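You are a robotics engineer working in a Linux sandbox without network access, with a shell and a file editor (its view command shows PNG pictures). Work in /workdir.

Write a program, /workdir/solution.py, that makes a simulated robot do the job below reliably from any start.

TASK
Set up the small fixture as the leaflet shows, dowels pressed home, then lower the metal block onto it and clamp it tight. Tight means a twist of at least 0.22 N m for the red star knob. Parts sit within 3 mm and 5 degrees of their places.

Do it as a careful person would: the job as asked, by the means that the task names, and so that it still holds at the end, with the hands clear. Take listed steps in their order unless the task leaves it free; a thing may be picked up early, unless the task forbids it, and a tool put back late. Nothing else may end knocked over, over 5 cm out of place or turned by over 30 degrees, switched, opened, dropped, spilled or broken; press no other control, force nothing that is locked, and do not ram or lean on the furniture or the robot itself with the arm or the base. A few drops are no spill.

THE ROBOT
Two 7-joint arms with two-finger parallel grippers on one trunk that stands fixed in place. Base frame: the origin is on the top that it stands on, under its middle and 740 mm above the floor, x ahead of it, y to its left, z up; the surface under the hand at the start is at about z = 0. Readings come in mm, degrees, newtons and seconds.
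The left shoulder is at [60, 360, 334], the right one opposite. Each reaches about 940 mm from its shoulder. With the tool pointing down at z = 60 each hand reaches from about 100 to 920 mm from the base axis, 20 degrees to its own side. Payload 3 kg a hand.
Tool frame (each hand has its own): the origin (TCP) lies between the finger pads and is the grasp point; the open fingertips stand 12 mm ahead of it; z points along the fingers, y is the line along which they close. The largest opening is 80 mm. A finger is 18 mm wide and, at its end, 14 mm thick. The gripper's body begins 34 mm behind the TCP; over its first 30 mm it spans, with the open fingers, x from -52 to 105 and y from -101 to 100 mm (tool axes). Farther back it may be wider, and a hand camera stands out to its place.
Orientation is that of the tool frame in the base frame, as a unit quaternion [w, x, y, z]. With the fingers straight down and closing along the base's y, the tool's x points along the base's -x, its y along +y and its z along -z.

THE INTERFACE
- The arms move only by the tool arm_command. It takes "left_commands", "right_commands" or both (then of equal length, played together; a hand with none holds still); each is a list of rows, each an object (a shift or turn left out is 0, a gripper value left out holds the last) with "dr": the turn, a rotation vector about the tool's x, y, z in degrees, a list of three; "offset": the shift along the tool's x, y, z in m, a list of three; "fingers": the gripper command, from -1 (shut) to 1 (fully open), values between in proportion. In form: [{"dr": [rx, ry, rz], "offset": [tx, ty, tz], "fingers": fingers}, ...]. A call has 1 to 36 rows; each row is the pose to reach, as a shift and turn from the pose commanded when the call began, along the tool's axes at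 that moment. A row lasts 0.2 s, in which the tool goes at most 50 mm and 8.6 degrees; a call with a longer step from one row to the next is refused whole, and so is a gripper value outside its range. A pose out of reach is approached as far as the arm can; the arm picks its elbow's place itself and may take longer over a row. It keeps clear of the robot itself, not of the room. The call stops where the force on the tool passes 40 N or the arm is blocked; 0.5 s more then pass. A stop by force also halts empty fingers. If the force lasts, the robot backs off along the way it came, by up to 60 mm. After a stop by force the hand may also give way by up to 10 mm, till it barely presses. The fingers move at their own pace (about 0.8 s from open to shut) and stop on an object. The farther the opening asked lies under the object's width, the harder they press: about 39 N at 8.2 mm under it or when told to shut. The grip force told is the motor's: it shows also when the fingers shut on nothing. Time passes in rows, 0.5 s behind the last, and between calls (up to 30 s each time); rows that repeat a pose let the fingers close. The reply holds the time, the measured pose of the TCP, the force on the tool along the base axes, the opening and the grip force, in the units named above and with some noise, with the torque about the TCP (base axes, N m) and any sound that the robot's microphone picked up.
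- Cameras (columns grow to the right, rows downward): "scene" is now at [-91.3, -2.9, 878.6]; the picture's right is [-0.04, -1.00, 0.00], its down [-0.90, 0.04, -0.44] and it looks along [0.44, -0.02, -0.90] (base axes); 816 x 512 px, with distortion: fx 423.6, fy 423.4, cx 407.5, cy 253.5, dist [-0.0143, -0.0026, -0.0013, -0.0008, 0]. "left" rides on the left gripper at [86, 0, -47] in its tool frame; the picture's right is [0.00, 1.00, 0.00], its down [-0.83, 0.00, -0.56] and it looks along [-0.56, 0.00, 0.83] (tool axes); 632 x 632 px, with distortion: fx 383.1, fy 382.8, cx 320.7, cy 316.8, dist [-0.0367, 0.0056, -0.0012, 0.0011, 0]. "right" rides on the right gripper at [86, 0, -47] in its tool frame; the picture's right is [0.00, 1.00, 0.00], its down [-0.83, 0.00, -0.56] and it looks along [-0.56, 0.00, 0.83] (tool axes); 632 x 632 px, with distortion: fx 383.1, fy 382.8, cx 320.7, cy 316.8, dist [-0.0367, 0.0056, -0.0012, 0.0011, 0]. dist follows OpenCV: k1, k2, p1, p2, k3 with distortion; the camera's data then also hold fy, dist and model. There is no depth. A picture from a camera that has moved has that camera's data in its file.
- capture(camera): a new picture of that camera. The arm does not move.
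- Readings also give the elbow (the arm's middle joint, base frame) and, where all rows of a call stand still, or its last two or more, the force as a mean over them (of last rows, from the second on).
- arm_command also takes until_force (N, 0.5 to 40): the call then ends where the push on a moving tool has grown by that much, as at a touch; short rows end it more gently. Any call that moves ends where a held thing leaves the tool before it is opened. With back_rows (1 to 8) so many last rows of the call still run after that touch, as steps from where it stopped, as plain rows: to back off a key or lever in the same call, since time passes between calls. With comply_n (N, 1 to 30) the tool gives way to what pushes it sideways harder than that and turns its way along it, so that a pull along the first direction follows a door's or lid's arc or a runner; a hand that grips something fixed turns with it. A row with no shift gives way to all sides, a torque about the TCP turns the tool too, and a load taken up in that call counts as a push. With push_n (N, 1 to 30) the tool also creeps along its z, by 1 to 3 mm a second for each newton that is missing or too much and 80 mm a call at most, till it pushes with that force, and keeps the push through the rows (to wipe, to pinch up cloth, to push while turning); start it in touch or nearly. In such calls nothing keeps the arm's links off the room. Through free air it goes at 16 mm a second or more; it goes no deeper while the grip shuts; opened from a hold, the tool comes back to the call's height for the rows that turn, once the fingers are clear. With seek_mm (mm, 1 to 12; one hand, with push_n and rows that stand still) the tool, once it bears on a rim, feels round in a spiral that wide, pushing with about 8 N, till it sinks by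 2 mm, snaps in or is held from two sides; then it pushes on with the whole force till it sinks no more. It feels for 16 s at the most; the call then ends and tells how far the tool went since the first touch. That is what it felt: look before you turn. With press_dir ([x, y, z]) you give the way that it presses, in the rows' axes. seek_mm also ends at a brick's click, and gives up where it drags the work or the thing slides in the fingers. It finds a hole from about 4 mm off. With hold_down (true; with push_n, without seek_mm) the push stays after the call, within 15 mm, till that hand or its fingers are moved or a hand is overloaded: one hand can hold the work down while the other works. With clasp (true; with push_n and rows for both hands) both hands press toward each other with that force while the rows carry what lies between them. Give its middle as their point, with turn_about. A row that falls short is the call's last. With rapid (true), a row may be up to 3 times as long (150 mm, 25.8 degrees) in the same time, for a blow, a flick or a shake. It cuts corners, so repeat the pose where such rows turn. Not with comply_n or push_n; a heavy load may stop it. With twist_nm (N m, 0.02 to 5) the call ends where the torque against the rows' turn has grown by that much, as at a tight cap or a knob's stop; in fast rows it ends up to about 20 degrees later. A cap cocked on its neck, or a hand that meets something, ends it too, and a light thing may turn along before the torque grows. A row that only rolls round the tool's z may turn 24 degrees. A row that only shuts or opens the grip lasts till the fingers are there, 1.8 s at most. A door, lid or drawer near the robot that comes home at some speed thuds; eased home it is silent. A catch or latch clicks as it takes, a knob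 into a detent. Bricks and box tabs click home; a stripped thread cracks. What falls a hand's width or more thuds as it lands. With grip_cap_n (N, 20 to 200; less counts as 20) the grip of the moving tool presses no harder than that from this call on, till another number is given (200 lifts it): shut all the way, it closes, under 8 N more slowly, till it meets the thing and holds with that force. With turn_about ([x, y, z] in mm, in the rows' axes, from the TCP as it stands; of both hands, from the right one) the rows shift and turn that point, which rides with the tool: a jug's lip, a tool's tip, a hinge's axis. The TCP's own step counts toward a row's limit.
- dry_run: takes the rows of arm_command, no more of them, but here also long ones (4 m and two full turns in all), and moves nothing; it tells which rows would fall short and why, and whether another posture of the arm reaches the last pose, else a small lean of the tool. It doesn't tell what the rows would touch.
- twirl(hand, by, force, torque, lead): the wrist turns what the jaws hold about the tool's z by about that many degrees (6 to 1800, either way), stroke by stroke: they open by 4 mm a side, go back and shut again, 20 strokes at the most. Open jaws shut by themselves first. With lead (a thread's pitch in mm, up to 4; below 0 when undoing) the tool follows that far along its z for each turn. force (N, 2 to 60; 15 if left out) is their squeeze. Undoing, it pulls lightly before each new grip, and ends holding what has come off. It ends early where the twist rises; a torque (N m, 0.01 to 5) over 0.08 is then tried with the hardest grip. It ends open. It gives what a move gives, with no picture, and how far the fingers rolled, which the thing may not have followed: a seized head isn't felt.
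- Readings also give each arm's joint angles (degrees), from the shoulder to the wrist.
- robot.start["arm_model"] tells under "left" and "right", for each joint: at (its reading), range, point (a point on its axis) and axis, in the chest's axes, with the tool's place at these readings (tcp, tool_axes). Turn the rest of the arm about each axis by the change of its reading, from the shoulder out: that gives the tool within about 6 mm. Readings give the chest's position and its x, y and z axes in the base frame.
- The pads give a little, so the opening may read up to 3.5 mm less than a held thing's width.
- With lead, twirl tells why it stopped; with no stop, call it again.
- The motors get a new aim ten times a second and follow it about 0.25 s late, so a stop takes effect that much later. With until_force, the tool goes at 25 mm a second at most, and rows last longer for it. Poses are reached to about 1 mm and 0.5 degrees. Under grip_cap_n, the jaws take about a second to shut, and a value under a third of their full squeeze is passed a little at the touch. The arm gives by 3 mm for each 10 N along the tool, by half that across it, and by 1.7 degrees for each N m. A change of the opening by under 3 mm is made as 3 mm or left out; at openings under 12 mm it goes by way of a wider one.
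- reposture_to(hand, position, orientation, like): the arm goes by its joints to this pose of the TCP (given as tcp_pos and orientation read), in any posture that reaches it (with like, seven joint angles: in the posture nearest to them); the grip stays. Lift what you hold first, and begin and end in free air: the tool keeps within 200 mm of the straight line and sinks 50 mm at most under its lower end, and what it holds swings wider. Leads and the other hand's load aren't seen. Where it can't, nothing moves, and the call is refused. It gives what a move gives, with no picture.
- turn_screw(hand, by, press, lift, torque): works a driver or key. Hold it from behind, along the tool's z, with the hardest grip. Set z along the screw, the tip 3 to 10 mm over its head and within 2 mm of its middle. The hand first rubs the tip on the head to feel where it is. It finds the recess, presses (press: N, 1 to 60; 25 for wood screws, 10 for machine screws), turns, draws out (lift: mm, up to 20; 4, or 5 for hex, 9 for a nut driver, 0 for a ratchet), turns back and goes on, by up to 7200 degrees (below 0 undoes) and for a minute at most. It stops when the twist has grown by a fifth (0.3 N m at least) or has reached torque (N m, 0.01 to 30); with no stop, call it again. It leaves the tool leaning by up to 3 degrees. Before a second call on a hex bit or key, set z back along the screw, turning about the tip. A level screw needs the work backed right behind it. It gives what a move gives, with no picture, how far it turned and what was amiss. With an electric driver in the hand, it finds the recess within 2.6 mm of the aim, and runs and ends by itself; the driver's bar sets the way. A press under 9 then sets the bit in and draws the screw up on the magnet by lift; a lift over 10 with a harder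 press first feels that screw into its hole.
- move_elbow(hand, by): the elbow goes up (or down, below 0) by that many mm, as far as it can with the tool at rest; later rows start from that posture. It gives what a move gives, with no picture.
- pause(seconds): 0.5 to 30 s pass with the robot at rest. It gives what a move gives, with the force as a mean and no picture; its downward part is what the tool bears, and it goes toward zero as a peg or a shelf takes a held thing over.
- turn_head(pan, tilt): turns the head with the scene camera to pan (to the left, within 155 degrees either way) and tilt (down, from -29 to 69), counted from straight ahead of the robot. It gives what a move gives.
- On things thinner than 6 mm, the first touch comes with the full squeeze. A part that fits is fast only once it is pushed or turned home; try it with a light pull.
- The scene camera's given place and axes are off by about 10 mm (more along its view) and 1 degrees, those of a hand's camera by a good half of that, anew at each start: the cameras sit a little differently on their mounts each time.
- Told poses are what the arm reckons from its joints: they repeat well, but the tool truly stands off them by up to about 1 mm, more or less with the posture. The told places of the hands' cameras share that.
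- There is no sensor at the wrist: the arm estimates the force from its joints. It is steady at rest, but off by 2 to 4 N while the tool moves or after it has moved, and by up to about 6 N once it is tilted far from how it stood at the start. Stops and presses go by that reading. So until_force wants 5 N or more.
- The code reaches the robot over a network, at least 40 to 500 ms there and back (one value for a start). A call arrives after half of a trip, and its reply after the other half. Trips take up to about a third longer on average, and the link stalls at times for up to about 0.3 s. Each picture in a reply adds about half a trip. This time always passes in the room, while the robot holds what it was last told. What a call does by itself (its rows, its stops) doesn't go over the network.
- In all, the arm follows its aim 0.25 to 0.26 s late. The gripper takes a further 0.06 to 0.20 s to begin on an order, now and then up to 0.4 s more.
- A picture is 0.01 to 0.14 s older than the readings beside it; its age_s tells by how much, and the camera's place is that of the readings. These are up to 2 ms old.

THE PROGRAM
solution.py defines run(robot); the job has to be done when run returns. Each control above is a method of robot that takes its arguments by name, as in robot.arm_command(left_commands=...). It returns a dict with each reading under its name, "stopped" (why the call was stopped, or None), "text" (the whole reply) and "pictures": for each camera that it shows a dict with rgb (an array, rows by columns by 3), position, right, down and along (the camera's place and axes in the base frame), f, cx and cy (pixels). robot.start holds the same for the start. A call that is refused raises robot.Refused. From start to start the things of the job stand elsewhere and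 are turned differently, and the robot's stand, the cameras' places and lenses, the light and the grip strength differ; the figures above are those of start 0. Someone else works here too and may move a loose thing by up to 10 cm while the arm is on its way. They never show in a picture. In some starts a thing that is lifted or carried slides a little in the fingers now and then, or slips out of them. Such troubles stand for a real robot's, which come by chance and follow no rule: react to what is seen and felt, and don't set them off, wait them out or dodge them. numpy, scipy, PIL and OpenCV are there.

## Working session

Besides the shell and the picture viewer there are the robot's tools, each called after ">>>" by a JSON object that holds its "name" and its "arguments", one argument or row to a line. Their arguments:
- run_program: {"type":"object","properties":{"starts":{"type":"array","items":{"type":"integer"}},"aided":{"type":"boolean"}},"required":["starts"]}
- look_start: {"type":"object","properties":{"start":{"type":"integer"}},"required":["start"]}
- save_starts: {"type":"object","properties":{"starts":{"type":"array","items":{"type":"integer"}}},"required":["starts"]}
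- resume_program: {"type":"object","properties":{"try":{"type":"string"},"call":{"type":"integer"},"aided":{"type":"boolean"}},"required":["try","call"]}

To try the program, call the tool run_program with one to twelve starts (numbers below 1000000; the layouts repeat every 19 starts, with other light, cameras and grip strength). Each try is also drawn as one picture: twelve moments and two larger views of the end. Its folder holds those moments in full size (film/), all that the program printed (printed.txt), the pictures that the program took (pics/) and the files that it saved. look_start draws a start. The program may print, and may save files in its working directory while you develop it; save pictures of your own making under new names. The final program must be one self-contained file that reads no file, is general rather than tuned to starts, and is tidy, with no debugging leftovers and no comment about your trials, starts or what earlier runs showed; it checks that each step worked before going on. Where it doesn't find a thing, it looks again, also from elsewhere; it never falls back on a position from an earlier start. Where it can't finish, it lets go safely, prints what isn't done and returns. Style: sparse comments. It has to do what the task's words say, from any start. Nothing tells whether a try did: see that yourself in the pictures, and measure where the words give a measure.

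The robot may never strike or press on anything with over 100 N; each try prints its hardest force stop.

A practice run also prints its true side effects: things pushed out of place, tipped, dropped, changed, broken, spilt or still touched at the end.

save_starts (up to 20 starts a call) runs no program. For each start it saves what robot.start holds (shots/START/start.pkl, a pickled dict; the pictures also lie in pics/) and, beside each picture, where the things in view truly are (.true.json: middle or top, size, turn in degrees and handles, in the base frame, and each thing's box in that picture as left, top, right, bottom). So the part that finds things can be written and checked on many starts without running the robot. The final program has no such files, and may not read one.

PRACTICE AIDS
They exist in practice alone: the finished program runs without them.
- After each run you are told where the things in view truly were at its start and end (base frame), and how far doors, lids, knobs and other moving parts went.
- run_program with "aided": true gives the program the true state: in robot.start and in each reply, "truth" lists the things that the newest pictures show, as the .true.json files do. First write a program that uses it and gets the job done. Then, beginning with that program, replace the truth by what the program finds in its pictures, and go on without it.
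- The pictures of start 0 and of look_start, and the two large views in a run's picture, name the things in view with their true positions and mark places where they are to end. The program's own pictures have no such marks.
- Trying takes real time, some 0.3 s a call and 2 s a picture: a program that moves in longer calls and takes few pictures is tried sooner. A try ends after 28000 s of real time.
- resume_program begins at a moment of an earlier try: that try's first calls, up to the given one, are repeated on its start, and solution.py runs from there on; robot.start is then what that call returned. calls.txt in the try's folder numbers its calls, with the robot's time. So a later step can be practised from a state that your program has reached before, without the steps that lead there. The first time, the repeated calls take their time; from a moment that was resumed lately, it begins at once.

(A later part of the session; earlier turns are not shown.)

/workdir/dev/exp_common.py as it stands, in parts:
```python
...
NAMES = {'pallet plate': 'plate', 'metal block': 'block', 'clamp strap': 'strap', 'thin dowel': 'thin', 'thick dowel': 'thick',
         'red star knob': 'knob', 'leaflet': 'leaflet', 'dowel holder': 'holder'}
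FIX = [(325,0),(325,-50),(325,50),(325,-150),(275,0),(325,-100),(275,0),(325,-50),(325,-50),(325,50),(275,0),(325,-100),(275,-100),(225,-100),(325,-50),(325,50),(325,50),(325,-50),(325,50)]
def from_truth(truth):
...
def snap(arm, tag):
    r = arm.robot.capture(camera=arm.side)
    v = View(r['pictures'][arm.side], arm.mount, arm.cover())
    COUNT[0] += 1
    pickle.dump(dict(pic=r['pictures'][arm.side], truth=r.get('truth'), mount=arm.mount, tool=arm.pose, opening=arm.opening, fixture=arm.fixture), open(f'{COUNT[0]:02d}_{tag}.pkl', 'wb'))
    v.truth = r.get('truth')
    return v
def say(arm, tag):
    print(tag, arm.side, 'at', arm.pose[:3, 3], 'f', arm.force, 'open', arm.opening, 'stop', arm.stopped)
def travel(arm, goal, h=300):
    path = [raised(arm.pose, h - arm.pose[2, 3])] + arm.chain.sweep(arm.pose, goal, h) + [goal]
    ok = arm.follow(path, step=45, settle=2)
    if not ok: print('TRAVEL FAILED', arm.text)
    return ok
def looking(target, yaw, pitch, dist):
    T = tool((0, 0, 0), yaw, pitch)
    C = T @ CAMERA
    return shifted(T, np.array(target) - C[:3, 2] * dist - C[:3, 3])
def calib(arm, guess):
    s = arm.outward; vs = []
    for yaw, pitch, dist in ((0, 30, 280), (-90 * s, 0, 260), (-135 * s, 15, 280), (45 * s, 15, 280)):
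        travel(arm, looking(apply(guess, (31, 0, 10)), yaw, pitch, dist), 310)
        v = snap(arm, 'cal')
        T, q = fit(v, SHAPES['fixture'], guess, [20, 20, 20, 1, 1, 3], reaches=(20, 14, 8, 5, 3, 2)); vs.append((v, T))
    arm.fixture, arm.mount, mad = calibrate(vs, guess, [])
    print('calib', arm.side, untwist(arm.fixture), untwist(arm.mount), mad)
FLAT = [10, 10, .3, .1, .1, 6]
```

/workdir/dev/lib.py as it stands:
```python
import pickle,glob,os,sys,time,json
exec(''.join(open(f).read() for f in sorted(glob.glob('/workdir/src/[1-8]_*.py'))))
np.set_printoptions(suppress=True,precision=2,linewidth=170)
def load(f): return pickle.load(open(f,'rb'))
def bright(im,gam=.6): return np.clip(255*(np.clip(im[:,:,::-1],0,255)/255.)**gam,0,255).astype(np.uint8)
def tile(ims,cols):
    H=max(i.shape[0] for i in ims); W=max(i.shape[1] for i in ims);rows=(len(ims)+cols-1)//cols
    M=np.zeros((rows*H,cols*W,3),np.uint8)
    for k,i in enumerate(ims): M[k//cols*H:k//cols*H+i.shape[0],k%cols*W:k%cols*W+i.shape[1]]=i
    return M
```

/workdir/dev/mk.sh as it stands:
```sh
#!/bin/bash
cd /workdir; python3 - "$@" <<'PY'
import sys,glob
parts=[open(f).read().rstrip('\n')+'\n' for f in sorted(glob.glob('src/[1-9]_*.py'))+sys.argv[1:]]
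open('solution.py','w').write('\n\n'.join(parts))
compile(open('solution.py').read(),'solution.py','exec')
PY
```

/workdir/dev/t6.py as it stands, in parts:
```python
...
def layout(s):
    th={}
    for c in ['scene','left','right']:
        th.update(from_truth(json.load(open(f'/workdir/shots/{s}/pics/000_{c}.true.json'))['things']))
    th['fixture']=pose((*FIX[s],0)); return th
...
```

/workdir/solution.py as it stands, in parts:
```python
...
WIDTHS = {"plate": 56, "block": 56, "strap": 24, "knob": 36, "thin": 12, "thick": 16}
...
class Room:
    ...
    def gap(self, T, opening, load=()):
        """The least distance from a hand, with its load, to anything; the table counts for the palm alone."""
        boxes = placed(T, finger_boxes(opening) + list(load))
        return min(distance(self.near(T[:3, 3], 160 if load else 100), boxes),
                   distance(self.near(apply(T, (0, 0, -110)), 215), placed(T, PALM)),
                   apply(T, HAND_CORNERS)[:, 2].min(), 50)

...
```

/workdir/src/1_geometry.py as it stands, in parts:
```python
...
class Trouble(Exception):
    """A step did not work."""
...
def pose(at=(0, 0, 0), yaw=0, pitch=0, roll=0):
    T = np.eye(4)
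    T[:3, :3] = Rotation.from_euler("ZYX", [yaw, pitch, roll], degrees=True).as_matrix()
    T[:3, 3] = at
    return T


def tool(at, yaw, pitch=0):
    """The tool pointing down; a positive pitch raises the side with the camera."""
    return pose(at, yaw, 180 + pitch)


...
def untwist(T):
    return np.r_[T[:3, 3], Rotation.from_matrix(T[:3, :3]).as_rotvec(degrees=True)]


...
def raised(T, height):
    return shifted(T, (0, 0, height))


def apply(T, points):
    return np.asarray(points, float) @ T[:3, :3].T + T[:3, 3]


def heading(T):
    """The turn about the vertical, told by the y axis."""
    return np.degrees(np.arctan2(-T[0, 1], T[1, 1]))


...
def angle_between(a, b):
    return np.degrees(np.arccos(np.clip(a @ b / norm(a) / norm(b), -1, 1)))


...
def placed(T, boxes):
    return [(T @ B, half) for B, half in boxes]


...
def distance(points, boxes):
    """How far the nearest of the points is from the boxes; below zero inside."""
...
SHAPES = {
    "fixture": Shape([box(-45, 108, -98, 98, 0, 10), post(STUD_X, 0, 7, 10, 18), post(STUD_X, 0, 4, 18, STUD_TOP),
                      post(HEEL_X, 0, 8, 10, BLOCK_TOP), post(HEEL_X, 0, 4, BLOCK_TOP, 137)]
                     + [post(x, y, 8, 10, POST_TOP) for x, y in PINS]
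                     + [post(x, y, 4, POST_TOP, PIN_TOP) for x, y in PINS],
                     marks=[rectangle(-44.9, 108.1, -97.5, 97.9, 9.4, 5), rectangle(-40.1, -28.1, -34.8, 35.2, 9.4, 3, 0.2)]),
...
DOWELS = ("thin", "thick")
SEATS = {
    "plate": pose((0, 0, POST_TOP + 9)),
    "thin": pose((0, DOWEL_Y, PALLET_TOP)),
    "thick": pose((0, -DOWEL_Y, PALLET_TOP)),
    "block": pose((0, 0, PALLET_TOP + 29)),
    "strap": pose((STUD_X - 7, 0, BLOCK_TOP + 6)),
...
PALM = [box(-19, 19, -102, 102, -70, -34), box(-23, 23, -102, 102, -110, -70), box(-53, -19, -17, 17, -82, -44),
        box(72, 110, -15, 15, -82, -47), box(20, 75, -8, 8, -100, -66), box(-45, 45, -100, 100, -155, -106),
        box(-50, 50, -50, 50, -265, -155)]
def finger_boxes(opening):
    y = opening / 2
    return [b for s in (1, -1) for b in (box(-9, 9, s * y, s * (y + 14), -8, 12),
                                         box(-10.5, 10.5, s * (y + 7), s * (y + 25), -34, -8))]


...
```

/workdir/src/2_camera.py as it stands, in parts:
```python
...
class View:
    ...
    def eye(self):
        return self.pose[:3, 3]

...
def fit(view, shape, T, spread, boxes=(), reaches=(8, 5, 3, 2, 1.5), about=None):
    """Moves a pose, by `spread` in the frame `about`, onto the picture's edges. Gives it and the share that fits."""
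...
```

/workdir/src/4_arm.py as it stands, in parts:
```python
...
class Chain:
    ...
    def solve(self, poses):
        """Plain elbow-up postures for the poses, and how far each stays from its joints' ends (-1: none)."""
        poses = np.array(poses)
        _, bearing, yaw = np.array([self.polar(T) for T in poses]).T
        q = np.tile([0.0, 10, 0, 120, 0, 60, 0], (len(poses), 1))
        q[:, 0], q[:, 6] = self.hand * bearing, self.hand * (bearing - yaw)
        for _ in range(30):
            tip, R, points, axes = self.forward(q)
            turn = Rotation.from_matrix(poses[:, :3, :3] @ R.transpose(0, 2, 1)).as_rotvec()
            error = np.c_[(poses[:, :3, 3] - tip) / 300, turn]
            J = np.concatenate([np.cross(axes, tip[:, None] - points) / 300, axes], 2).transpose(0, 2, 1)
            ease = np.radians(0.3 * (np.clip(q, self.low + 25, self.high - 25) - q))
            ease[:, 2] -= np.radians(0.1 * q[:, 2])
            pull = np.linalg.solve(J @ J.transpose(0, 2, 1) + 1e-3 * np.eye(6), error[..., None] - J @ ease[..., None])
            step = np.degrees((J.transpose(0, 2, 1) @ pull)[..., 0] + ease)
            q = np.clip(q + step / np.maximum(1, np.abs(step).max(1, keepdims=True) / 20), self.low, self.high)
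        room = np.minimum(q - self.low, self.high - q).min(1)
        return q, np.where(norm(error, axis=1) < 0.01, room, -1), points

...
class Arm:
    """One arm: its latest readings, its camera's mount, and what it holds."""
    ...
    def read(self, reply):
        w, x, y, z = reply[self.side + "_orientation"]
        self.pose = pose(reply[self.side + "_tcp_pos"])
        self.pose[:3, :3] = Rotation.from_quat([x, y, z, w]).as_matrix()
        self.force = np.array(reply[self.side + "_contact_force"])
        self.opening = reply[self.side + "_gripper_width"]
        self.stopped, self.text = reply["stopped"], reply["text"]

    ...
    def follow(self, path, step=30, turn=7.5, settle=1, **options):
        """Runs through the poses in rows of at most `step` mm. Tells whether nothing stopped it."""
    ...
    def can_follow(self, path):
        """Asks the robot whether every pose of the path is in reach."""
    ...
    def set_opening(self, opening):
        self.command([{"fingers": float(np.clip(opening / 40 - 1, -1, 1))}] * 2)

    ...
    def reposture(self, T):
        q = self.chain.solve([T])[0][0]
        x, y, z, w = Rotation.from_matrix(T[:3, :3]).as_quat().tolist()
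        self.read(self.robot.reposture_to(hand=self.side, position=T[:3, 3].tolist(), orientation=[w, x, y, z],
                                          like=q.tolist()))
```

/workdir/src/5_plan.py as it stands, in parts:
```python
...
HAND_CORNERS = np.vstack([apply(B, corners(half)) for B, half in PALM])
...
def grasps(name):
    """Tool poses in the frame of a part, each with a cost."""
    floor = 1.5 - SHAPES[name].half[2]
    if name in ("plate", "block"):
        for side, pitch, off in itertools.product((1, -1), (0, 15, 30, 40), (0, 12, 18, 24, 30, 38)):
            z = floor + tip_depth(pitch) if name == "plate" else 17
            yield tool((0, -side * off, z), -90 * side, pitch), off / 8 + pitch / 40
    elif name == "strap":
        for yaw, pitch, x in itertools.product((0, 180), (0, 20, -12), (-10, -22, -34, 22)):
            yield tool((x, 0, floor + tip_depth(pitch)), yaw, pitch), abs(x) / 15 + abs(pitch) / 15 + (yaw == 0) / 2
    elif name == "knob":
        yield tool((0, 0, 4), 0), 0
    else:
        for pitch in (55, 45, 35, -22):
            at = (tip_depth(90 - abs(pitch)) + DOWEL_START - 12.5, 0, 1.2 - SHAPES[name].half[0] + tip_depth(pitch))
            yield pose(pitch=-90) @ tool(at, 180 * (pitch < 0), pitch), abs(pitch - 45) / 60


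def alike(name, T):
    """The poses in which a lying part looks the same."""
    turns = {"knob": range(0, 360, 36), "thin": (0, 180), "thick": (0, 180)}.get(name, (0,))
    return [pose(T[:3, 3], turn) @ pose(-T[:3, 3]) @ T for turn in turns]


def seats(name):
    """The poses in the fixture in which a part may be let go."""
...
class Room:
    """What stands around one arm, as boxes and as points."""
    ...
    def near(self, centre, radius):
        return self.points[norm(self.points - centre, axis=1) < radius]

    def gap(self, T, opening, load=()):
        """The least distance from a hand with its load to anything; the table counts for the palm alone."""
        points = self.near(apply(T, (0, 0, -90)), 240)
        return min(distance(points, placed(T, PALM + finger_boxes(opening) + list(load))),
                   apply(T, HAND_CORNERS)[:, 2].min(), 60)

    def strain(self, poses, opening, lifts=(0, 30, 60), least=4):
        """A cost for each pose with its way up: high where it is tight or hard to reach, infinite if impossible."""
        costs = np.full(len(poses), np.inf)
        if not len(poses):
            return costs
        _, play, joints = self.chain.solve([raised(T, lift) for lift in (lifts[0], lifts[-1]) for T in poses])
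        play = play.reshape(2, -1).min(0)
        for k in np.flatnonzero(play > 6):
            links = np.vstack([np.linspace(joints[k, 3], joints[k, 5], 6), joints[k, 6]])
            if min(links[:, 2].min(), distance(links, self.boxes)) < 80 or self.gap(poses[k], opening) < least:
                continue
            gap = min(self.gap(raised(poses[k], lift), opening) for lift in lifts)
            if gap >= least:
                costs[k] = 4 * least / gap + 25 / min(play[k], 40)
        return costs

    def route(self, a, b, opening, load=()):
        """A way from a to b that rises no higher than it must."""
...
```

```bash
cd /workdir; cat > dev/t7.py <<'EOF'
from t6 import *
def why(s,name,seat=False):
    class R: start=load(f'shots/{s}/start.pkl')
    arms=[Arm(R,h) for h in('left','right')]
    th=layout(s); F=th['fixture']
    for n in('plate','thin','thick','block','strap','knob'):
        if n==name: break
        th[n]=F@SEATS[n]
    print('==',s,name,th[name][:3,3])
    for a in arms:
        room=Room(a,{n:T for n,T in th.items() if n!=name})
        for g,c in list(grasps(name))[:4]:
            P=[F@T@g for T in seats(name)] if seat else [T@g for T in alike(name,th[name])]
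            q,play,J=a.chain.solve(P);_,play2,_=a.chain.solve([raised(T,60) for T in P])
            for k,T in enumerate(P):
                if seat and play[k]<0: continue
                links=np.vstack([np.linspace(J[k,3],J[k,5],6),J[k,6]])
                print(a.side,'yaw %.0f tilt %.0f'%(heading(T),angle_between(T[:3,2],np.array([0,0,-1.]))),'play %.0f %.0f'%(play[k],play2[k]),'link %.0f %.0f'%(links[:,2].min(),distance(links,room.boxes)),'gap %.1f'%room.gap(T,WIDTHS[name]+16),q[k].round())
if __name__=='__main__':
    why(int(sys.argv[1]),sys.argv[2],len(sys.argv)>3)
EOF
python3 dev/t7.py 0 knob; python3 dev/t7.py 8 thin 1; python3 -c "
import pickle;d=pickle.load(open('shots/0/start.pkl','rb'));print(d['arm_model']['left'])"
```

```text
== 0 knob [ 366.  -382.    11.5]
left yaw 69 tilt 0 play -1 -1 link 116 156 gap 49.5 [  63.   86.   19.   24.  -20.   71. -209.]
left yaw 105 tilt 0 play -1 22 link 116 159 gap 49.5 [  67.   86.    1.   24.   -1.   70. -187.]
left yaw 141 tilt 0 play -1 25 link 116 159 gap 49.5 [  68.   86.   -0.   24.    0.   70. -151.]
left yaw 177 tilt 0 play -1 25 link 116 160 gap 49.5 [  68.   86.   -0.   24.    0.   70. -115.]
left yaw -147 tilt 0 play -1 25 link 116 160 gap 49.5 [ 68.  86.  -0.  24.   0.  70. -79.]
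left yaw -111 tilt 0 play -1 25 link 116 160 gap 49.5 [ 68.  86.  -0.  24.   0.  70. -43.]
left yaw -75 tilt 0 play -1 25 link 116 160 gap 49.5 [68. 86. -0. 24.  0. 70. -7.]
left yaw -39 tilt 0 play -1 25 link 116 160 gap 49.5 [68. 86. -0. 24.  0. 70. 29.]
left yaw -3 tilt 0 play -1 25 link 116 159 gap 49.5 [68. 86. -0. 24.  0. 70. 65.]
left yaw 33 tilt 0 play -1 19 link 116 160 gap 49.5 [ 68.  86.  -2.  24.   2.  70. 100.]
right yaw 69 tilt 0 play 6 2 link 115 219 gap 49.5 [ -4.  17.  -0. 168.  -0.  -5. -73.]
right yaw 105 tilt 0 play 6 2 link 115 219 gap 49.5 [  -4.   17.   -0.  168.   -0.   -5. -109.]
right yaw 141 tilt 0 play 6 2 link 115 219 gap 49.5 [  -4.   17.   -0.  168.   -0.   -5. -145.]
right yaw 177 tilt 0 play 6 2 link 115 219 gap 49.5 [  -4.   17.   -0.  168.   -0.   -5. -181.]
right yaw -147 tilt 0 play 9 -1 link 115 219 gap 49.5 [  -6.   18.   -9.  165.  -45.   -4. -183.]
right yaw -111 tilt 0 play 6 2 link 115 219 gap 49.5 [ -5.  17.   5. 168.  17.  -5.  94.]
right yaw -75 tilt 0 play 6 2 link 115 219 gap 49.5 [ -4.  17.  -0. 168.  -0.  -5.  71.]
right yaw -39 tilt 0 play 6 2 link 115 219 gap 49.5 [ -4.  17.  -0. 168.  -0.  -5.  35.]
right yaw -3 tilt 0 play 6 2 link 115 219 gap 49.5 [ -4.  17.  -0. 168.  -0.  -5.  -1.]
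right yaw 33 tilt 0 play 6 2 link 115 219 gap 49.5 [ -4.  17.  -0. 168.  -0.  -5. -37.]
== 8 thin [389. 305.   6.]
left yaw 45 tilt 35 play 3 -1 link 166 100 gap 1.5 [126.  38. -58. 136.  -0.  38. 116.]
left yaw 60 tilt 35 play 4 -1 link 166 94 gap 1.5 [128.  46. -61. 130.  15.  50. 115.]
left yaw 75 tilt 35 play 2 -1 link 166 81 gap -5.2 [128.  55. -65. 123.  29.  63. 117.]
left yaw 90 tilt 35 play 15 12 link 166 66 gap -17.0 [  53.   27.    8.  119.  -21.   67. -194.]
left yaw 105 tilt 35 play 21 19 link 166 50 gap -15.5 [  55.   29.    4.  117.  -12.   69. -188.]
left yaw 120 tilt 35 play 26 26 link 166 33 gap -19.8 [  56.   29.    0.  115.   -3.   70. -183.]
left yaw 135 tilt 35 play 34 34 link 166 17 gap -19.5 [  53.   29.   -0.  116.    5.   70. -175.]
left yaw 150 tilt 35 play 41 42 link 166 8 gap -17.7 [  50.   28.   -0.  117.   12.   68. -168.]
left yaw 165 tilt 35 play 48 50 link 166 14 gap -18.4 [  48.   27.    0.  121.   20.   65. -161.]
left yaw 180 tilt 35 play 49 48 link 166 30 gap -19.2 [  46.   24.    0.  125.   28.   60. -155.]
left yaw -165 tilt 35 play 44 43 link 166 47 gap -17.5 [  44.   22.    1.  130.   37.   54. -149.]
left yaw -150 tilt 35 play 39 38 link 166 63 gap -16.4 [  44.   19.    1.  135.   48.   47. -145.]
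left yaw -135 tilt 35 play 34 32 link 166 77 gap -16.9 [  44.   17.    2.  140.   60.   41. -142.]
left yaw -120 tilt 35 play 31 28 link 166 91 gap -7.4 [  46.   15.    3.  143.   75.   34. -140.]
left yaw -105 tilt 35 play 29 25 link 166 100 gap 1.5 [  48.   14.    4.  145.   92.   27. -141.]
left yaw -90 tilt 35 play 30 25 link 166 101 gap 2.1 [  50.   14.    5.  144.  113.   20. -144.]
left yaw -75 tilt 35 play 26 27 link 166 100 gap 1.5 [  51.   15.    6.  142.  138.   13. -154.]
left yaw 45 tilt 45 play 4 -1 link 155 92 gap 1.6 [133.  49. -61. 133.   4.  44. 115.]
left yaw 60 tilt 45 play 4 -1 link 155 88 gap 1.5 [131.  56. -63. 125.  16.  58. 115.]
left yaw 75 tilt 45 play 1 -1 link 155 87 gap -13.1 [129.  64. -66. 117.  27.  73. 118.]
left yaw 90 tilt 45 play 16 14 link 155 73 gap -13.9 [  56.   33.    8.  111.  -23.   79. -193.]
left yaw 105 tilt 45 play 21 20 link 155 55 gap -17.9 [  56.   35.    4.  108.  -13.   82. -188.]
left yaw 120 tilt 45 play 27 26 link 155 37 gap -14.5 [  56.   36.    0.  106.   -3.   83. -182.]
left yaw 135 tilt 45 play 34 34 link 155 20 gap -20.0 [  53.   36.   -0.  106.    5.   83. -175.]
left yaw 150 tilt 45 play 40 42 link 155 5 gap -19.5 [  49.   34.   -0.  109.   14.   81. -169.]
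left yaw 165 tilt 45 play 47 49 link 155 14 gap -19.7 [  46.   32.    0.  113.   22.   77. -162.]
left yaw 180 tilt 45 play 52 54 link 155 33 gap -15.1 [  43.   29.    0.  119.   31.   71. -157.]
left yaw -165 tilt 45 play 49 48 link 155 51 gap -17.5 [  41.   26.    1.  125.   41.   64. -153.]
left yaw -150 tilt 45 play 43 41 link 155 69 gap -14.1 [  40.   23.    1.  131.   52.   57. -150.]
left yaw -135 tilt 45 play 37 34 link 155 86 gap -17.6 [  40.   19.    1.  137.   65.   50. -149.]
left yaw -120 tilt 45 play 32 29 link 155 91 gap -3.6 [  42.   17.    2.  142.   82.   43. -150.]
left yaw -105 tilt 45 play 28 25 link 155 93 gap 1.5 [  44.   15.    2.  146.  100.   37. -152.]
left yaw -90 tilt 45 play 27 24 link 155 94 gap 2.1 [  48.   14.    3.  147.  122.   31. -157.]
left yaw -75 tilt 45 play 19 25 link 155 93 gap 1.5 [  53.   13.    0.  147.  145.   27. -164.]
left yaw 45 tilt 55 play 4 -1 link 141 82 gap 1.5 [137.  59. -62. 129.   6.  51. 115.]
left yaw 60 tilt 55 play 3 -1 link 141 75 gap 1.6 [133.  65. -64. 120.  16.  66. 116.]
left yaw 75 tilt 55 play 1 0 link 141 73 gap -13.3 [128.  72. -67. 110.  25.  82. 118.]
left yaw 90 tilt 55 play 17 15 link 141 73 gap -14.0 [  58.   40.    8.  103.  -24.   91. -192.]
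left yaw 105 tilt 55 play 21 20 link 141 62 gap -17.3 [  57.   42.    4.   98.  -14.   94. -188.]
left yaw 120 tilt 55 play 27 26 link 141 44 gap -17.8 [  56.   43.    0.   96.   -3.   96. -182.]
left yaw 135 tilt 55 play 34 34 link 141 28 gap -20.0 [  52.   43.   -0.   97.    6.   96. -175.]
left yaw 150 tilt 55 play 40 41 link 141 13 gap -15.6 [  48.   41.   -0.  100.   15.   93. -169.]
left yaw 165 tilt 55 play 46 48 link 141 7 gap -14.1 [  44.   38.    0.  105.   23.   88. -163.]
left yaw 180 tilt 55 play 50 53 link 141 29 gap -17.8 [  41.   35.    0.  112.   33.   82. -159.]
left yaw -165 tilt 55 play 53 52 link 141 51 gap -19.9 [  38.   31.    1.  120.   43.   75. -156.]
left yaw -150 tilt 55 play 46 44 link 141 73 gap -16.5 [  36.   27.    1.  128.   55.   67. -154.]
left yaw -135 tilt 55 play 39 36 link 141 84 gap -15.3 [  36.   23.    1.  135.   68.   60. -155.]
left yaw -120 tilt 55 play 33 29 link 141 83 gap 0.4 [  38.   20.    1.  141.   85.   54. -156.]
left yaw -105 tilt 55 play 28 24 link 141 85 gap 1.6 [  40.   17.    1.  146.  104.   49. -160.]
left yaw -90 tilt 55 play 25 21 link 141 86 gap 1.8 [  44.   15.    1.  149.  125.   44. -164.]
left yaw -75 tilt 55 play 16 21 link 141 85 gap 1.6 [  51.   13.   -1.  151.  148.   42. -170.]
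left yaw 180 tilt 68 play 30 26 link 120 91 gap 2.4 [ 75.  23.  -0. 144. -99.  65. -14.]
left yaw -165 tilt 68 play 37 34 link 120 88 gap 1.5 [ 77.  26.  -1. 137. -82.  69. -18.]
left yaw -150 tilt 68 play 46 42 link 120 80 gap 1.6 [ 78.  30.  -1. 128. -66.  75. -21.]
left yaw -135 tilt 68 play 55 52 link 120 68 gap 1.5 [ 77.  35.  -1. 119. -53.  82. -22.]
left yaw -120 tilt 68 play 59 62 link 120 57 gap -7.5 [ 74.  40.  -1. 110. -42.  90. -22.]
left yaw -105 tilt 68 play 55 62 link 120 52 gap -13.5 [ 70.  44.  -0. 101. -32.  97. -20.]
left yaw -90 tilt 68 play 51 58 link 120 52 gap -13.4 [ 66.  48.  -0.  92. -23. 104. -15.]
left yaw -75 tilt 68 play 48 54 link 120 52 gap -17.6 [ 62.  51.  -0.  86. -13. 110. -10.]
left yaw -60 tilt 68 play 46 53 link 120 52 gap -17.6 [ 57.  53.  -0.  83.  -3. 112.  -3.]
left yaw -45 tilt 68 play 46 53 link 120 33 gap -19.1 [ 51.  53.   0.  83.   6. 112.   5.]
left yaw -30 tilt 68 play 49 55 link 120 10 gap -19.8 [ 47.  50.   0.  88.  16. 108.  12.]
left yaw -15 tilt 68 play 52 59 link 120 -1 gap -18.8 [ 42.  47.   0.  95.  26. 102.  17.]
left yaw -0 tilt 68 play 56 64 link 120 25 gap -19.0 [ 38.  43.   0. 104.  35.  95.  20.]
left yaw 15 tilt 68 play 61 59 link 120 52 gap -17.3 [ 35.  38.   1. 113.  45.  87.  22.]
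left yaw 30 tilt 68 play 52 49 link 120 76 gap -17.7 [ 33.  34.   1. 122.  57.  80.  22.]
left yaw 45 tilt 68 play 43 40 link 120 73 gap -13.5 [ 32.  29.   1. 131.  71.  73.  20.]
left yaw 60 tilt 68 play 35 31 link 120 71 gap 1.5 [ 33.  25.   1. 139.  87.  68.  17.]
left yaw 75 tilt 68 play 28 24 link 120 74 gap 1.5 [ 35.  22.   0. 146. 105.  64.  13.]
left yaw 150 tilt 68 play 20 17 link 120 80 gap 1.6 [  66.   18.    0.  154. -141.   62.   -6.]
left yaw 165 tilt 68 play 24 20 link 120 88 gap 1.5 [  72.   20.   -0.  150. -119.   63.  -10.]
right yaw 75 tilt 35 play 27 22 link 166 81 gap -5.2 [  51.   12.    3.  147.  135.   16. -154.]
right yaw 90 tilt 35 play 25 20 link 166 66 gap -17.0 [  49.   11.    3.  149.  112.   22. -147.]
right yaw 105 tilt 35 play 25 21 link 166 50 gap -15.5 [  46.   11.    2.  149.   92.   28. -144.]
right yaw 120 tilt 35 play 27 24 link 166 33 gap -19.8 [  43.   12.    2.  147.   75.   35. -143.]
right yaw 135 tilt 35 play 31 28 link 166 17 gap -19.5 [  42.   14.    1.  143.   60.   41. -145.]
right yaw 150 tilt 35 play 35 34 link 166 8 gap -17.7 [  41.   17.    1.  139.   47.   47. -148.]
right yaw 165 tilt 35 play 40 39 link 166 14 gap -18.4 [  42.   19.    1.  134.   37.   53. -152.]
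right yaw 180 tilt 35 play 44 44 link 166 30 gap -19.2 [  43.   22.    0.  130.   27.   59. -157.]
right yaw -165 tilt 35 play 46 48 link 166 47 gap -17.5 [  45.   24.    0.  126.   19.   63. -163.]
right yaw -150 tilt 35 play 39 41 link 166 63 gap -16.4 [  48.   25.   -0.  123.   11.   66. -170.]
right yaw -135 tilt 35 play 32 33 link 166 77 gap -16.9 [  51.   26.   -0.  121.    4.   68. -177.]
right yaw -120 tilt 35 play 25 25 link 166 91 gap -7.4 [  54.   26.    0.  122.   -4.   68. -184.]
right yaw -105 tilt 35 play 20 18 link 166 100 gap 1.5 [  53.   25.    4.  123.  -13.   66. -189.]
right yaw -90 tilt 35 play 14 11 link 166 101 gap 2.1 [  52.   24.    8.  126.  -22.   64. -195.]
right yaw -75 tilt 35 play 2 -1 link 166 100 gap 1.5 [130.  52. -66. 130.  27.  59. 117.]
right yaw -60 tilt 35 play 3 -1 link 166 99 gap 1.6 [130.  43. -62. 136.  14.  46. 116.]
right yaw -45 tilt 35 play 1 -1 link 166 100 gap 1.6 [127.  34. -60. 142.  -5.  34. 118.]
right yaw 75 tilt 45 play 22 20 link 155 87 gap -13.1 [  50.   10.   -0.  152.  142.   29. -164.]
right yaw 90 tilt 45 play 23 19 link 155 73 gap -13.9 [  45.   11.    1.  151.  119.   34. -158.]
right yaw 105 tilt 45 play 25 21 link 155 55 gap -17.9 [  42.   12.    1.  149.   98.   39. -154.]
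right yaw 120 tilt 45 play 28 25 link 155 37 gap -14.5 [  39.   14.    1.  146.   80.   45. -152.]
right yaw 135 tilt 45 play 33 31 link 155 20 gap -20.0 [  37.   17.    1.  141.   64.   51. -152.]
right yaw 150 tilt 45 play 39 37 link 155 5 gap -19.5 [  37.   20.    1.  135.   51.   58. -153.]
right yaw 165 tilt 45 play 45 44 link 155 14 gap -19.7 [  38.   24.    0.  129.   39.   64. -156.]
right yaw 180 tilt 45 play 49 50 link 155 33 gap -15.1 [  41.   27.    0.  123.   29.   70. -160.]
right yaw -165 tilt 45 play 44 46 link 155 51 gap -17.5 [  43.   29.    0.  118.   20.   75. -165.]
right yaw -150 tilt 45 play 39 40 link 155 69 gap -14.1 [  47.   31.   -0.  115.   12.   78. -170.]
right yaw -135 tilt 45 play 32 33 link 155 86 gap -17.6 [  51.   32.   -0.  113.    4.   80. -177.]
right yaw -120 tilt 45 play 26 25 link 155 91 gap -3.6 [  54.   32.    0.  113.   -4.   80. -183.]
right yaw -105 tilt 45 play 21 19 link 155 93 gap 1.5 [  54.   31.    4.  115.  -14.   79. -188.]
right yaw -90 tilt 45 play 16 13 link 155 94 gap 2.1 [  54.   29.    7.  118.  -24.   76. -193.]
right yaw -75 tilt 45 play 2 -1 link 155 93 gap 1.5 [131.  62. -67. 124.  27.  68. 117.]
right yaw -60 tilt 45 play 4 -1 link 155 91 gap 1.7 [133.  53. -64. 131.  15.  54. 115.]
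right yaw 75 tilt 55 play 18 16 link 141 73 gap -13.3 [  47.   11.   -1.  156.  144.   44. -170.]
right yaw 90 tilt 55 play 21 17 link 141 73 gap -14.0 [  41.   13.    0.  153.  122.   47. -165.]
right yaw 105 tilt 55 play 24 21 link 141 62 gap -17.3 [  37.   15.    0.  150.  101.   50. -161.]
right yaw 120 tilt 55 play 29 26 link 141 44 gap -17.8 [  34.   18.    0.  145.   82.   55. -158.]
right yaw 135 tilt 55 play 36 33 link 141 28 gap -20.0 [  33.   21.    1.  138.   66.   61. -157.]
right yaw 150 tilt 55 play 43 41 link 141 13 gap -15.6 [  34.   25.    1.  131.   53.   68. -157.]
right yaw 165 tilt 55 play 50 48 link 141 7 gap -14.1 [  35.   29.    0.  124.   41.   74. -158.]
right yaw 180 tilt 55 play 48 51 link 141 29 gap -17.8 [  38.   32.    0.  117.   31.   81. -161.]
right yaw -165 tilt 55 play 44 46 link 141 51 gap -19.9 [  42.   35.   -0.  111.   22.   86. -165.]
right yaw -150 tilt 55 play 38 39 link 141 73 gap -16.5 [  46.   38.   -0.  106.   13.   90. -171.]
right yaw -135 tilt 55 play 32 33 link 141 84 gap -15.3 [  50.   39.   -0.  104.    4.   92. -177.]
right yaw -120 tilt 55 play 26 25 link 141 83 gap 0.4 [  55.   39.    0.  104.   -4.   92. -183.]
right yaw -105 tilt 55 play 21 20 link 141 85 gap 1.6 [  55.   38.    4.  106.  -15.   91. -188.]
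right yaw -90 tilt 55 play 17 15 link 141 86 gap 1.8 [  56.   36.    7.  111.  -25.   87. -192.]
right yaw -75 tilt 55 play 2 0 link 141 85 gap 1.6 [131.  70. -67. 118.  25.  77. 117.]
right yaw -60 tilt 55 play 4 -1 link 141 83 gap 1.5 [136.  63. -64. 126.  16.  62. 115.]
right yaw -45 tilt 55 play 1 -1 link 141 84 gap 1.5 [138.  55. -63. 136.   2.  47. 118.]
right yaw 180 tilt 68 play 25 21 link 120 91 gap 2.4 [  73.   20.    1.  149. -102.   66.  -11.]
right yaw -165 tilt 68 play 19 15 link 120 88 gap 1.5 [  69.   18.    1.  155. -122.   64.   -7.]
right yaw -150 tilt 68 play 15 11 link 120 80 gap 1.6 [  62.   16.    2.  159. -144.   64.   -4.]
right yaw -75 tilt 68 play 25 21 link 120 52 gap -17.6 [ 32.  20.  -1. 149. 101.  66.  11.]
right yaw -60 tilt 68 play 32 28 link 120 52 gap -17.6 [ 29.  24.  -0. 142.  84.  69.  15.]
right yaw -45 tilt 68 play 40 37 link 120 33 gap -19.1 [ 29.  28.   0. 134.  68.  74.  18.]
right yaw -30 tilt 68 play 48 46 link 120 10 gap -19.8 [ 30.  32.   0. 126.  55.  80.  20.]
right yaw -15 tilt 68 play 57 55 link 120 -1 gap -18.8 [ 32.  36.   0. 117.  43.  87.  20.]
right yaw -0 tilt 68 play 59 63 link 120 25 gap -19.0 [ 36.  40.   0. 108.  33.  94.  18.]
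right yaw 15 tilt 68 play 55 62 link 120 52 gap -17.3 [ 40.  44.   0. 101.  24. 100.  14.]
right yaw 30 tilt 68 play 52 59 link 120 76 gap -17.7 [ 45.  47.   0.  95.  14. 105.   9.]
right yaw 45 tilt 68 play 51 57 link 120 73 gap -13.5 [ 50.  48.   0.  92.   5. 108.   3.]
right yaw 60 tilt 68 play 51 57 link 120 71 gap 1.5 [ 55.  48.  -0.  92.  -5. 108.  -3.]
right yaw 75 tilt 68 play 52 59 link 120 74 gap 1.5 [ 60.  47.  -0.  95. -14. 105. -10.]
right yaw 90 tilt 68 play 55 62 link 120 77 gap 1.5 [ 65.  44.  -0. 101. -24. 100. -15.]
right yaw 105 tilt 68 play 59 63 link 120 74 gap 1.5 [ 69.  40.  -0. 109. -33.  94. -18.]
right yaw 120 tilt 68 play 57 54 link 120 71 gap 1.5 [ 72.  36.  -0. 117. -43.  87. -20.]
right yaw 135 tilt 68 play 48 45 link 120 73 gap 1.5 [ 75.  32.  -0. 126. -55.  80. -20.]
right yaw 150 tilt 68 play 40 36 link 120 80 gap 1.6 [ 76.  27.  -0. 134. -68.  74. -18.]
right yaw 165 tilt 68 play 32 28 link 120 88 gap 1.5 [ 75.  24.   0. 142. -84.  69. -15.]
{'at': [-1.43, -28.64, 0.32, 145.58, 0.14, 63.02, -1.25], 'range': [[-164.0, 164.0], [-99.0, 99.0], [-164.0, 164.0], [6.0, 174.0], [-164.0, 164.0], [-33.0, 179.0], [-209.0, 119.0]], 'point': [[60.0, 360.0, 0.0], [60.0, 360.0, 0.0], [-91.4, 356.2, 277.4], [-19.0, 357.6, 316.9], [360.6, 365.5, 216.5], [360.6, 365.5, 216.5], [448.7, 367.4, 109.6]], 'axis': [[0.0, 0.0, -1.0], [-0.0249, 0.9997, 0.0], [0.4792, 0.012, -0.8776], [-0.0201, 0.9998, 0.0027], [-0.8913, -0.0191, 0.453], [-0.0212, 0.9998, 0.0005], [-0.0007, -0.0005, 1.0]], 'slides': [False, False, False, False, False, False, False], 'tcp': [448.7, 367.4, 9.6], 'tool_axes': [[-1.0, 0.0007, -0.0007], [0.0007, 1.0, 0.0005], [0.0007, 0.0005, -1.0]]}
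```

```bash
cd /workdir; python3 - <<'EOF'
s=open('src/5_plan.py').read()
s=s.replace("""        points = self.near(apply(T, (0, 0, -90)), 240)
        return min(distance(points, placed(T, PALM + finger_boxes(opening) + list(load))),
                   apply(T, HAND_CORNERS)[:, 2].min(), 60)""","""        boxes = placed(T, PALM + list(load)) + placed(raised(T, 7), finger_boxes(opening))
        return min(distance(self.near(apply(T, (0, 0, -90)), 240), boxes), apply(T, HAND_CORNERS)[:, 2].min(), 60)""")
s=s.replace("play > 6","play > 2").replace("distance(links, self.boxes)) < 80","distance(links, self.boxes)) < 66").replace("for pitch in (55, 45, 35, -22)","for pitch in (45, 35, -22)")
open('src/5_plan.py','w').write(s)
s=open('src/4_arm.py').read()
s=s.replace("+ 1e-3 * np.eye(6)","+ 2e-4 * np.eye(6)")
open('src/4_arm.py','w').write(s)
EOF
python3 dev/t6.py | grep -v "plate\|block\|strap"
```

```text
0 13 
   thin: r c0.2 p1.8 s3.1 tilt55 y-105
   thick: r c0.2 p1.6 s3.3 tilt55 y105
   knob: r c0.0 p11.9 s1.8 tilt0 y180
1 13 
   thin: r c0.0 p2.3 s3.2 tilt45 y-105
   thick: l c1.1 p3.1 s2.5 tilt68 y-90
   knob: r c0.0 p1.3 s2.0 tilt0 y180
2 11 
   thin: r c1.1 p1.7 s2.5 tilt68 y165
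   thick: DRAG
   knob: l c0.0 p0.9 s2.0 tilt0 y180
3 13 
   thin: l c0.0 p4.4 s2.5 tilt45 y-90
   thick: l c1.1 p6.4 s2.5 tilt68 y165
4 11 
   thin: r c0.2 p2.9 s3.0 tilt55 y-105
   thick: l c1.1 p2.8 s2.5 tilt68 y-90
   knob: l c0.0 p2.5 s2.0 tilt0 y-0
5 16 
   thin: DRAG
   thick: l c0.2 p2.6 s3.1 tilt55 y105
   knob: r c0.0 p1.4 s2.2 tilt0 y180
6 10 
   thin: r c1.1 p4.0 s2.5 tilt68 y90
   thick: DRAG
   knob: l c0.0 p1.2 s2.0 tilt0 y180
7 11 
   thin: l c0.2 p2.4 s3.0 tilt55 y-105
   thick: l c0.2 p3.7 s3.1 tilt55 y105
   knob: l c0.0 p1.5 s1.7 tilt0 y-0
8 14 
   thin: l c0.2 p1.9 s3.0 tilt55 y-105
   thick: r c0.2 p2.2 s3.8 tilt55 y105
   knob: l c0.0 p1.6 s1.7 tilt0 y-0
9 11 
   thin: DRAG
   thick: r c0.2 p1.9 s3.0 tilt55 y105
   knob: l c0.0 p0.9 s2.0 tilt0 y-0
10 14 
   thin: r c0.2 p1.9 s3.0 tilt55 y-105
   thick: r c0.2 p1.5 s4.1 tilt55 y105
   knob: l c0.0 p2.0 s2.0 tilt0 y-0
11 8 
   thin: DRAG
   thick: l c1.1 p2.1 s2.5 tilt68 y-165
   knob: r c0.0 p1.0 s2.2 tilt0 y180
12 12 
   thin: l c1.1 p5.6 s2.5 tilt68 y-150
   thick: r c1.1 p7.8 s8.3 tilt68 y-75
   knob: DRAG
13 10 
   thin: r c0.2 p1.5 s2.9 tilt55 y-105
   thick: DRAG
14 14 
   thin: DRAG
   thick: r c0.2 p1.8 s5.4 tilt55 y75
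   knob: DRAG
15 13 
   thin: r c0.2 p1.7 s3.1 tilt55 y-105
   thick: DRAG
   knob: l c0.0 p1.0 s2.0 tilt0 y-0
16 14 
   thin: r c0.2 p4.0 s3.1 tilt55 y-105
   thick: DRAG
   knob: l c0.0 p1.1 s2.0 tilt0 y-0
17 11 
   thin: l c0.2 p2.0 s3.0 tilt55 y-105
   thick: l c0.2 p1.7 s3.1 tilt55 y105
   knob: l c0.0 p1.9 s1.7 tilt0 y-0
18 15 
   thin: DRAG
   thick: DRAG
   knob: l c0.0 p1.1 s2.0 tilt0 y180
```

```bash
cd /workdir; cat > dev/exp2.py <<'EOF'
class X:
    def __init__(s, robot):
        s.robot = robot
        st = robot.start
        s.resumed = 'arm_model' not in st or st.get('clock', 0) > 0
        if s.resumed:
            D = pickle.load(open('/workdir/dev/state.pkl', 'rb')) if os.path.exists('/workdir/dev/state.pkl') else STATE
        s.arms = [Arm(robot, h) for h in ('left', 'right')]
        s.done = []
    def begin(s, k):
        for a in s.arms:
            a.follow([raised(a.pose, 400 - a.pose[2, 3])]); a.reposture(a.home)
        s.things = from_truth(s.robot.capture(camera='scene')['truth'])
        s.things['fixture'] = F0 = pose((*FIX[k % 19], 0))
        for a in s.arms:
            calib(a, F0); travel(a, a.home, 400); a.reposture(a.home)
    def room(s, a, *without):
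        th = {n: T for n, T in s.things.items() if n not in without}
        th['fixture'] = a.fixture
        for n in s.done: th[n] = a.fixture @ SEATS[n]
        return Room(a, th)
    def go(s, a, goal, held=None, grip=None):
        for o in s.arms:
            if o is not a and norm(o.pose[:3, 3] - o.home[:3, 3]) > 20:
                s.go(o, o.home); o.reposture(o.home)
        path = s.room(a, held).route(a.pose, goal, a.opening, placed(grip, SHAPES[held].boxes) if held else ())
        print('route z', [int(T[2, 3]) for T in path], a.can_follow(path))
        if not a.follow(path, step=40, settle=2):
            print(a.text); raise Trouble('travel')
    def inspect(s, name):
        P = s.things[name]; best = (np.inf,)
        for a in s.arms:
            poses = [looking(P[:3, 3], yaw, 10 if name == 'block' else 25, 220) for yaw in range(0, 360, 30)]
            c = s.room(a).strain(poses, 80, (0, 30), 20)
            if c.min() < best[0]: best = (c.min(), a, poses[c.argmin()])
        _, a, T = best
        s.go(a, T); v = snap(a, name)
        res = [fit(v, SHAPES[name], P @ pose(yaw=k), FLAT) for k in ((0, 180) if name in ('plate', 'strap') else (0,))]
        print(name, [(untwist(T), q) for T, q in res]); s.things[name] = max(res, key=lambda r: r[1])[0]
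    def plan(s, name, only=None):
        best = (np.inf,)
        for a in s.arms:
            room = s.room(a, name)
            for k, (g, c) in enumerate(grasps(name)):
                if only is not None and k != only: continue
                Ts = alike(name, s.things[name]); ps = room.strain([T @ g for T in Ts], WIDTHS[name] + JAW_SLACK)
                if not np.isfinite(ps.min()): continue
                Ss = seats(name); ss = room.strain([a.fixture @ T @ g for T in Ss], WIDTHS[name] + 8, (0, 30, 60, 90))
                if c + ps.min() + ss.min() < best[0]: best = (c + ps.min() + ss.min(), a, g, Ts[ps.argmin()], Ss[ss.argmin()])
        print('plan', name, best[0], best[1].side, best[2][:3, 3], best[2][:3, 2])
        return best[1:]
    def pick(s, name, a, g, P):
        sh = SHAPES[name]; flat = FLAT if name != 'knob' else [10, 10, .3, .1, .1, .01]
        a.set_opening(WIDTHS[name] + JAW_SLACK)
        s.go(a, raised(P @ g, 60))
        v = snap(a, 'hover'); P, q = fit(v, sh, P, flat); print('hover', untwist(P), q); G = P @ g
        a.follow([raised(G, 25)], step=10); say(a, 'h25')
        a.follow([raised(G, 6)], step=5, until_force=10); say(a, 'h6'); print(untwist(inv(G) @ a.pose))
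        a.follow([raised(G, 0)], step=3, until_force=10); say(a, 'down'); print(untwist(inv(G) @ a.pose))
        v = snap(a, 'at'); P1, q = fit(v, sh, P, flat); print('at', untwist(P1), q)
        a.set_opening(0); say(a, 'shut'); print([l for l in a.text.split('\n') if a.side + '_gr' in l or '_' not in l.split(':')[0]][1:-4])
        v = snap(a, 'shut'); P1, q = fit(v, sh, P1, flat); print('shut', untwist(P1), q)
        grip = inv(a.pose) @ P1; print('grip vs plan', untwist(g @ grip))
        a.follow([raised(a.pose, 30)], step=10, settle=3); say(a, 'lift')
        return s.regrip(a, name, grip, 'lift')
    def regrip(s, a, name, grip, tag):
        v = snap(a, tag); P2, q = fit(v, SHAPES[name], a.pose @ grip, [3, 1, 3, .5, 5, .5], about=a.pose); print('slip in tool', untwist(inv(a.pose) @ P2 @ inv(grip)), q)
        s.v = v
        return inv(a.pose) @ P2
    def place(s, name, a, grip, seat, clear, force=12, under=3):
        S = a.fixture @ seat
        s.go(a, raised(S, clear + 15) @ inv(grip), name, grip); say(a, 'over')
        grip = s.regrip(a, name, grip, 'over')
        F, q = fit(s.v, SHAPES['fixture'], a.fixture, [2, 2, .5, .2, .2, .5], placed(a.pose @ grip, SHAPES[name].boxes) + [b for n in s.done for b in placed(a.fixture @ SEATS[n], SHAPES[n].boxes)], (4, 2, 1.5)); print('fix', untwist(inv(a.fixture) @ F), q)
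        for h in (clear + 8, clear + 3):
            a.follow([raised(S, h) @ inv(grip)], step=5, settle=2); say(a, h); print(untwist(inv(S) @ a.pose @ grip))
        snap(a, 'near')
        a.follow([raised(S, -under) @ inv(grip)], step=2, until_force=force); say(a, 'seat'); print(untwist(inv(S) @ a.pose @ grip))
        v = snap(a, 'seat'); print([t for t in v.truth if NAMES.get(t['name']) == name])
        return grip
    def release(s, name, a):
        a.set_opening(WIDTHS[name] + 8); say(a, 'open')
        a.follow([raised(a.pose, 60)], step=10); say(a, 'up')
        v = snap(a, 'done'); print([t for t in v.truth if NAMES.get(t['name']) == name])
        s.done.append(name)
    def press(s, name):
        best = (np.inf,)
        for a in s.arms:
            poses = [tool(apply(a.fixture, SEATS[name][:3, 3]) + (0, 0, 14 + 12), yaw) for yaw in range(0, 360, 30)]
            c = s.room(a, name).strain(poses, 0, (0, 30, 60))
            if c.min() < best[0]: best = (c.min(), a, poses[c.argmin()])
        _, a, T = best
        a.set_opening(0); s.go(a, raised(T, 25)); snap(a, 'prepress')
        a.follow([raised(T, -10)], step=2, until_force=6); say(a, 'touch')
        for k in range(14):
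            a.follow([raised(a.pose, -1.5)], step=2, settle=2); say(a, 'push')
            if a.force[2] > 30 or a.stopped: break
        a.follow([raised(T, 25)], step=10)
        v = snap(a, 'pressed'); print([t for t in v.truth if NAMES.get(t['name']) == name])

def run(robot):
    x = X(robot); x.begin(8)
    for name, clear in (('plate', 10.5), ('thin', 7.5), ('thick', 7.5)):
        print('=====', name)
        x.inspect(name)
        a, g, P, seat = x.plan(name)
        grip = x.pick(name, a, g, P)
        x.place(name, a, grip, seat, clear, under=3 if name == 'plate' else 0)
        x.release(name, a)
        if name in DOWELS: x.press(name)
EOF
dev/mk.sh dev/exp_common.py dev/exp2.py
```

```text
(no output)
```

>>> {"name": "run_program", "arguments": {
  "starts": [8],
  "aided": true
}}

```text
start 8: the program crashed; ended at 7 s after 5 calls; force stops 0; side effects: none; picture: runs/008_start8/film.png
truly, at the start (base frame, mm): pallet plate middle [254.0, 324.0, 9.0], turned -164.0 degrees; metal block middle [237.0, -273.0, 29.0], turned 59.0 degrees; clamp strap middle [390.0, -306.0, 6.0], turned -46.0 degrees; thin dowel middle [389.0, 305.0, 6.0], turned -118.0 degrees; thick dowel middle [349.0, 117.0, 8.0], turned 151.0 degrees; red star knob middle [496.0, -272.0, 12.0], turned 96.0 degrees; leaflet middle [631.0, -35.0, 133.0], turned -90.0 degrees; dowel holder middle [415.0, 170.0, 8.0], turned -90.0 degrees
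truly, at the end (base frame, mm): pallet plate middle [254.0, 324.0, 9.0], turned -164.0 degrees; metal block middle [237.0, -273.0, 29.0], turned 59.0 degrees; clamp strap middle [390.0, -306.0, 6.0], turned -46.0 degrees; thin dowel middle [389.0, 305.0, 6.0], turned -118.0 degrees; thick dowel middle [349.0, 117.0, 8.0], turned 151.0 degrees; red star knob middle [496.0, -272.0, 12.0], turned 96.0 degrees
Traceback (most recent call last):
  File "solution.py", line 735, in run
    x = X(robot); x.begin(8)
                  ~~~~~~~^^^
  File "solution.py", line 649, in begin
    calib(a, F0); travel(a, a.home, 400); a.reposture(a.home)
    ~~~~~^^^^^^^
  File "solution.py", line 626, in calib
    travel(arm, looking(apply(guess, (31, 0, 10)), yaw, pitch, dist), 310)
    ~~~~~~^^^^^^^^^^^^^^^^^^^^^^^^^^^^^^^^^^^^^^^^^^^^^^^^^^^^^^^^^^^^^^^^
  File "solution.py", line 615, in travel
    path = [raised(arm.pose, h - arm.pose[2, 3])] + arm.chain.sweep(arm.pose, goal, h) + [goal]
                                                    ~~~~~~~~~~~~~~~^^^^^^^^^^^^^^^^^^^
TypeError: Chain.sweep() takes 3 positional arguments but 4 were given
```

```bash
cd /workdir; sed -i 's/arm.chain.sweep(arm.pose, goal, h)/arm.chain.sweep(raised(arm.pose, h - arm.pose[2, 3]), raised(goal, h - goal[2, 3]))/' dev/exp_common.py; dev/mk.sh dev/exp_common.py dev/exp2.py
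```

```text
(no output)
```

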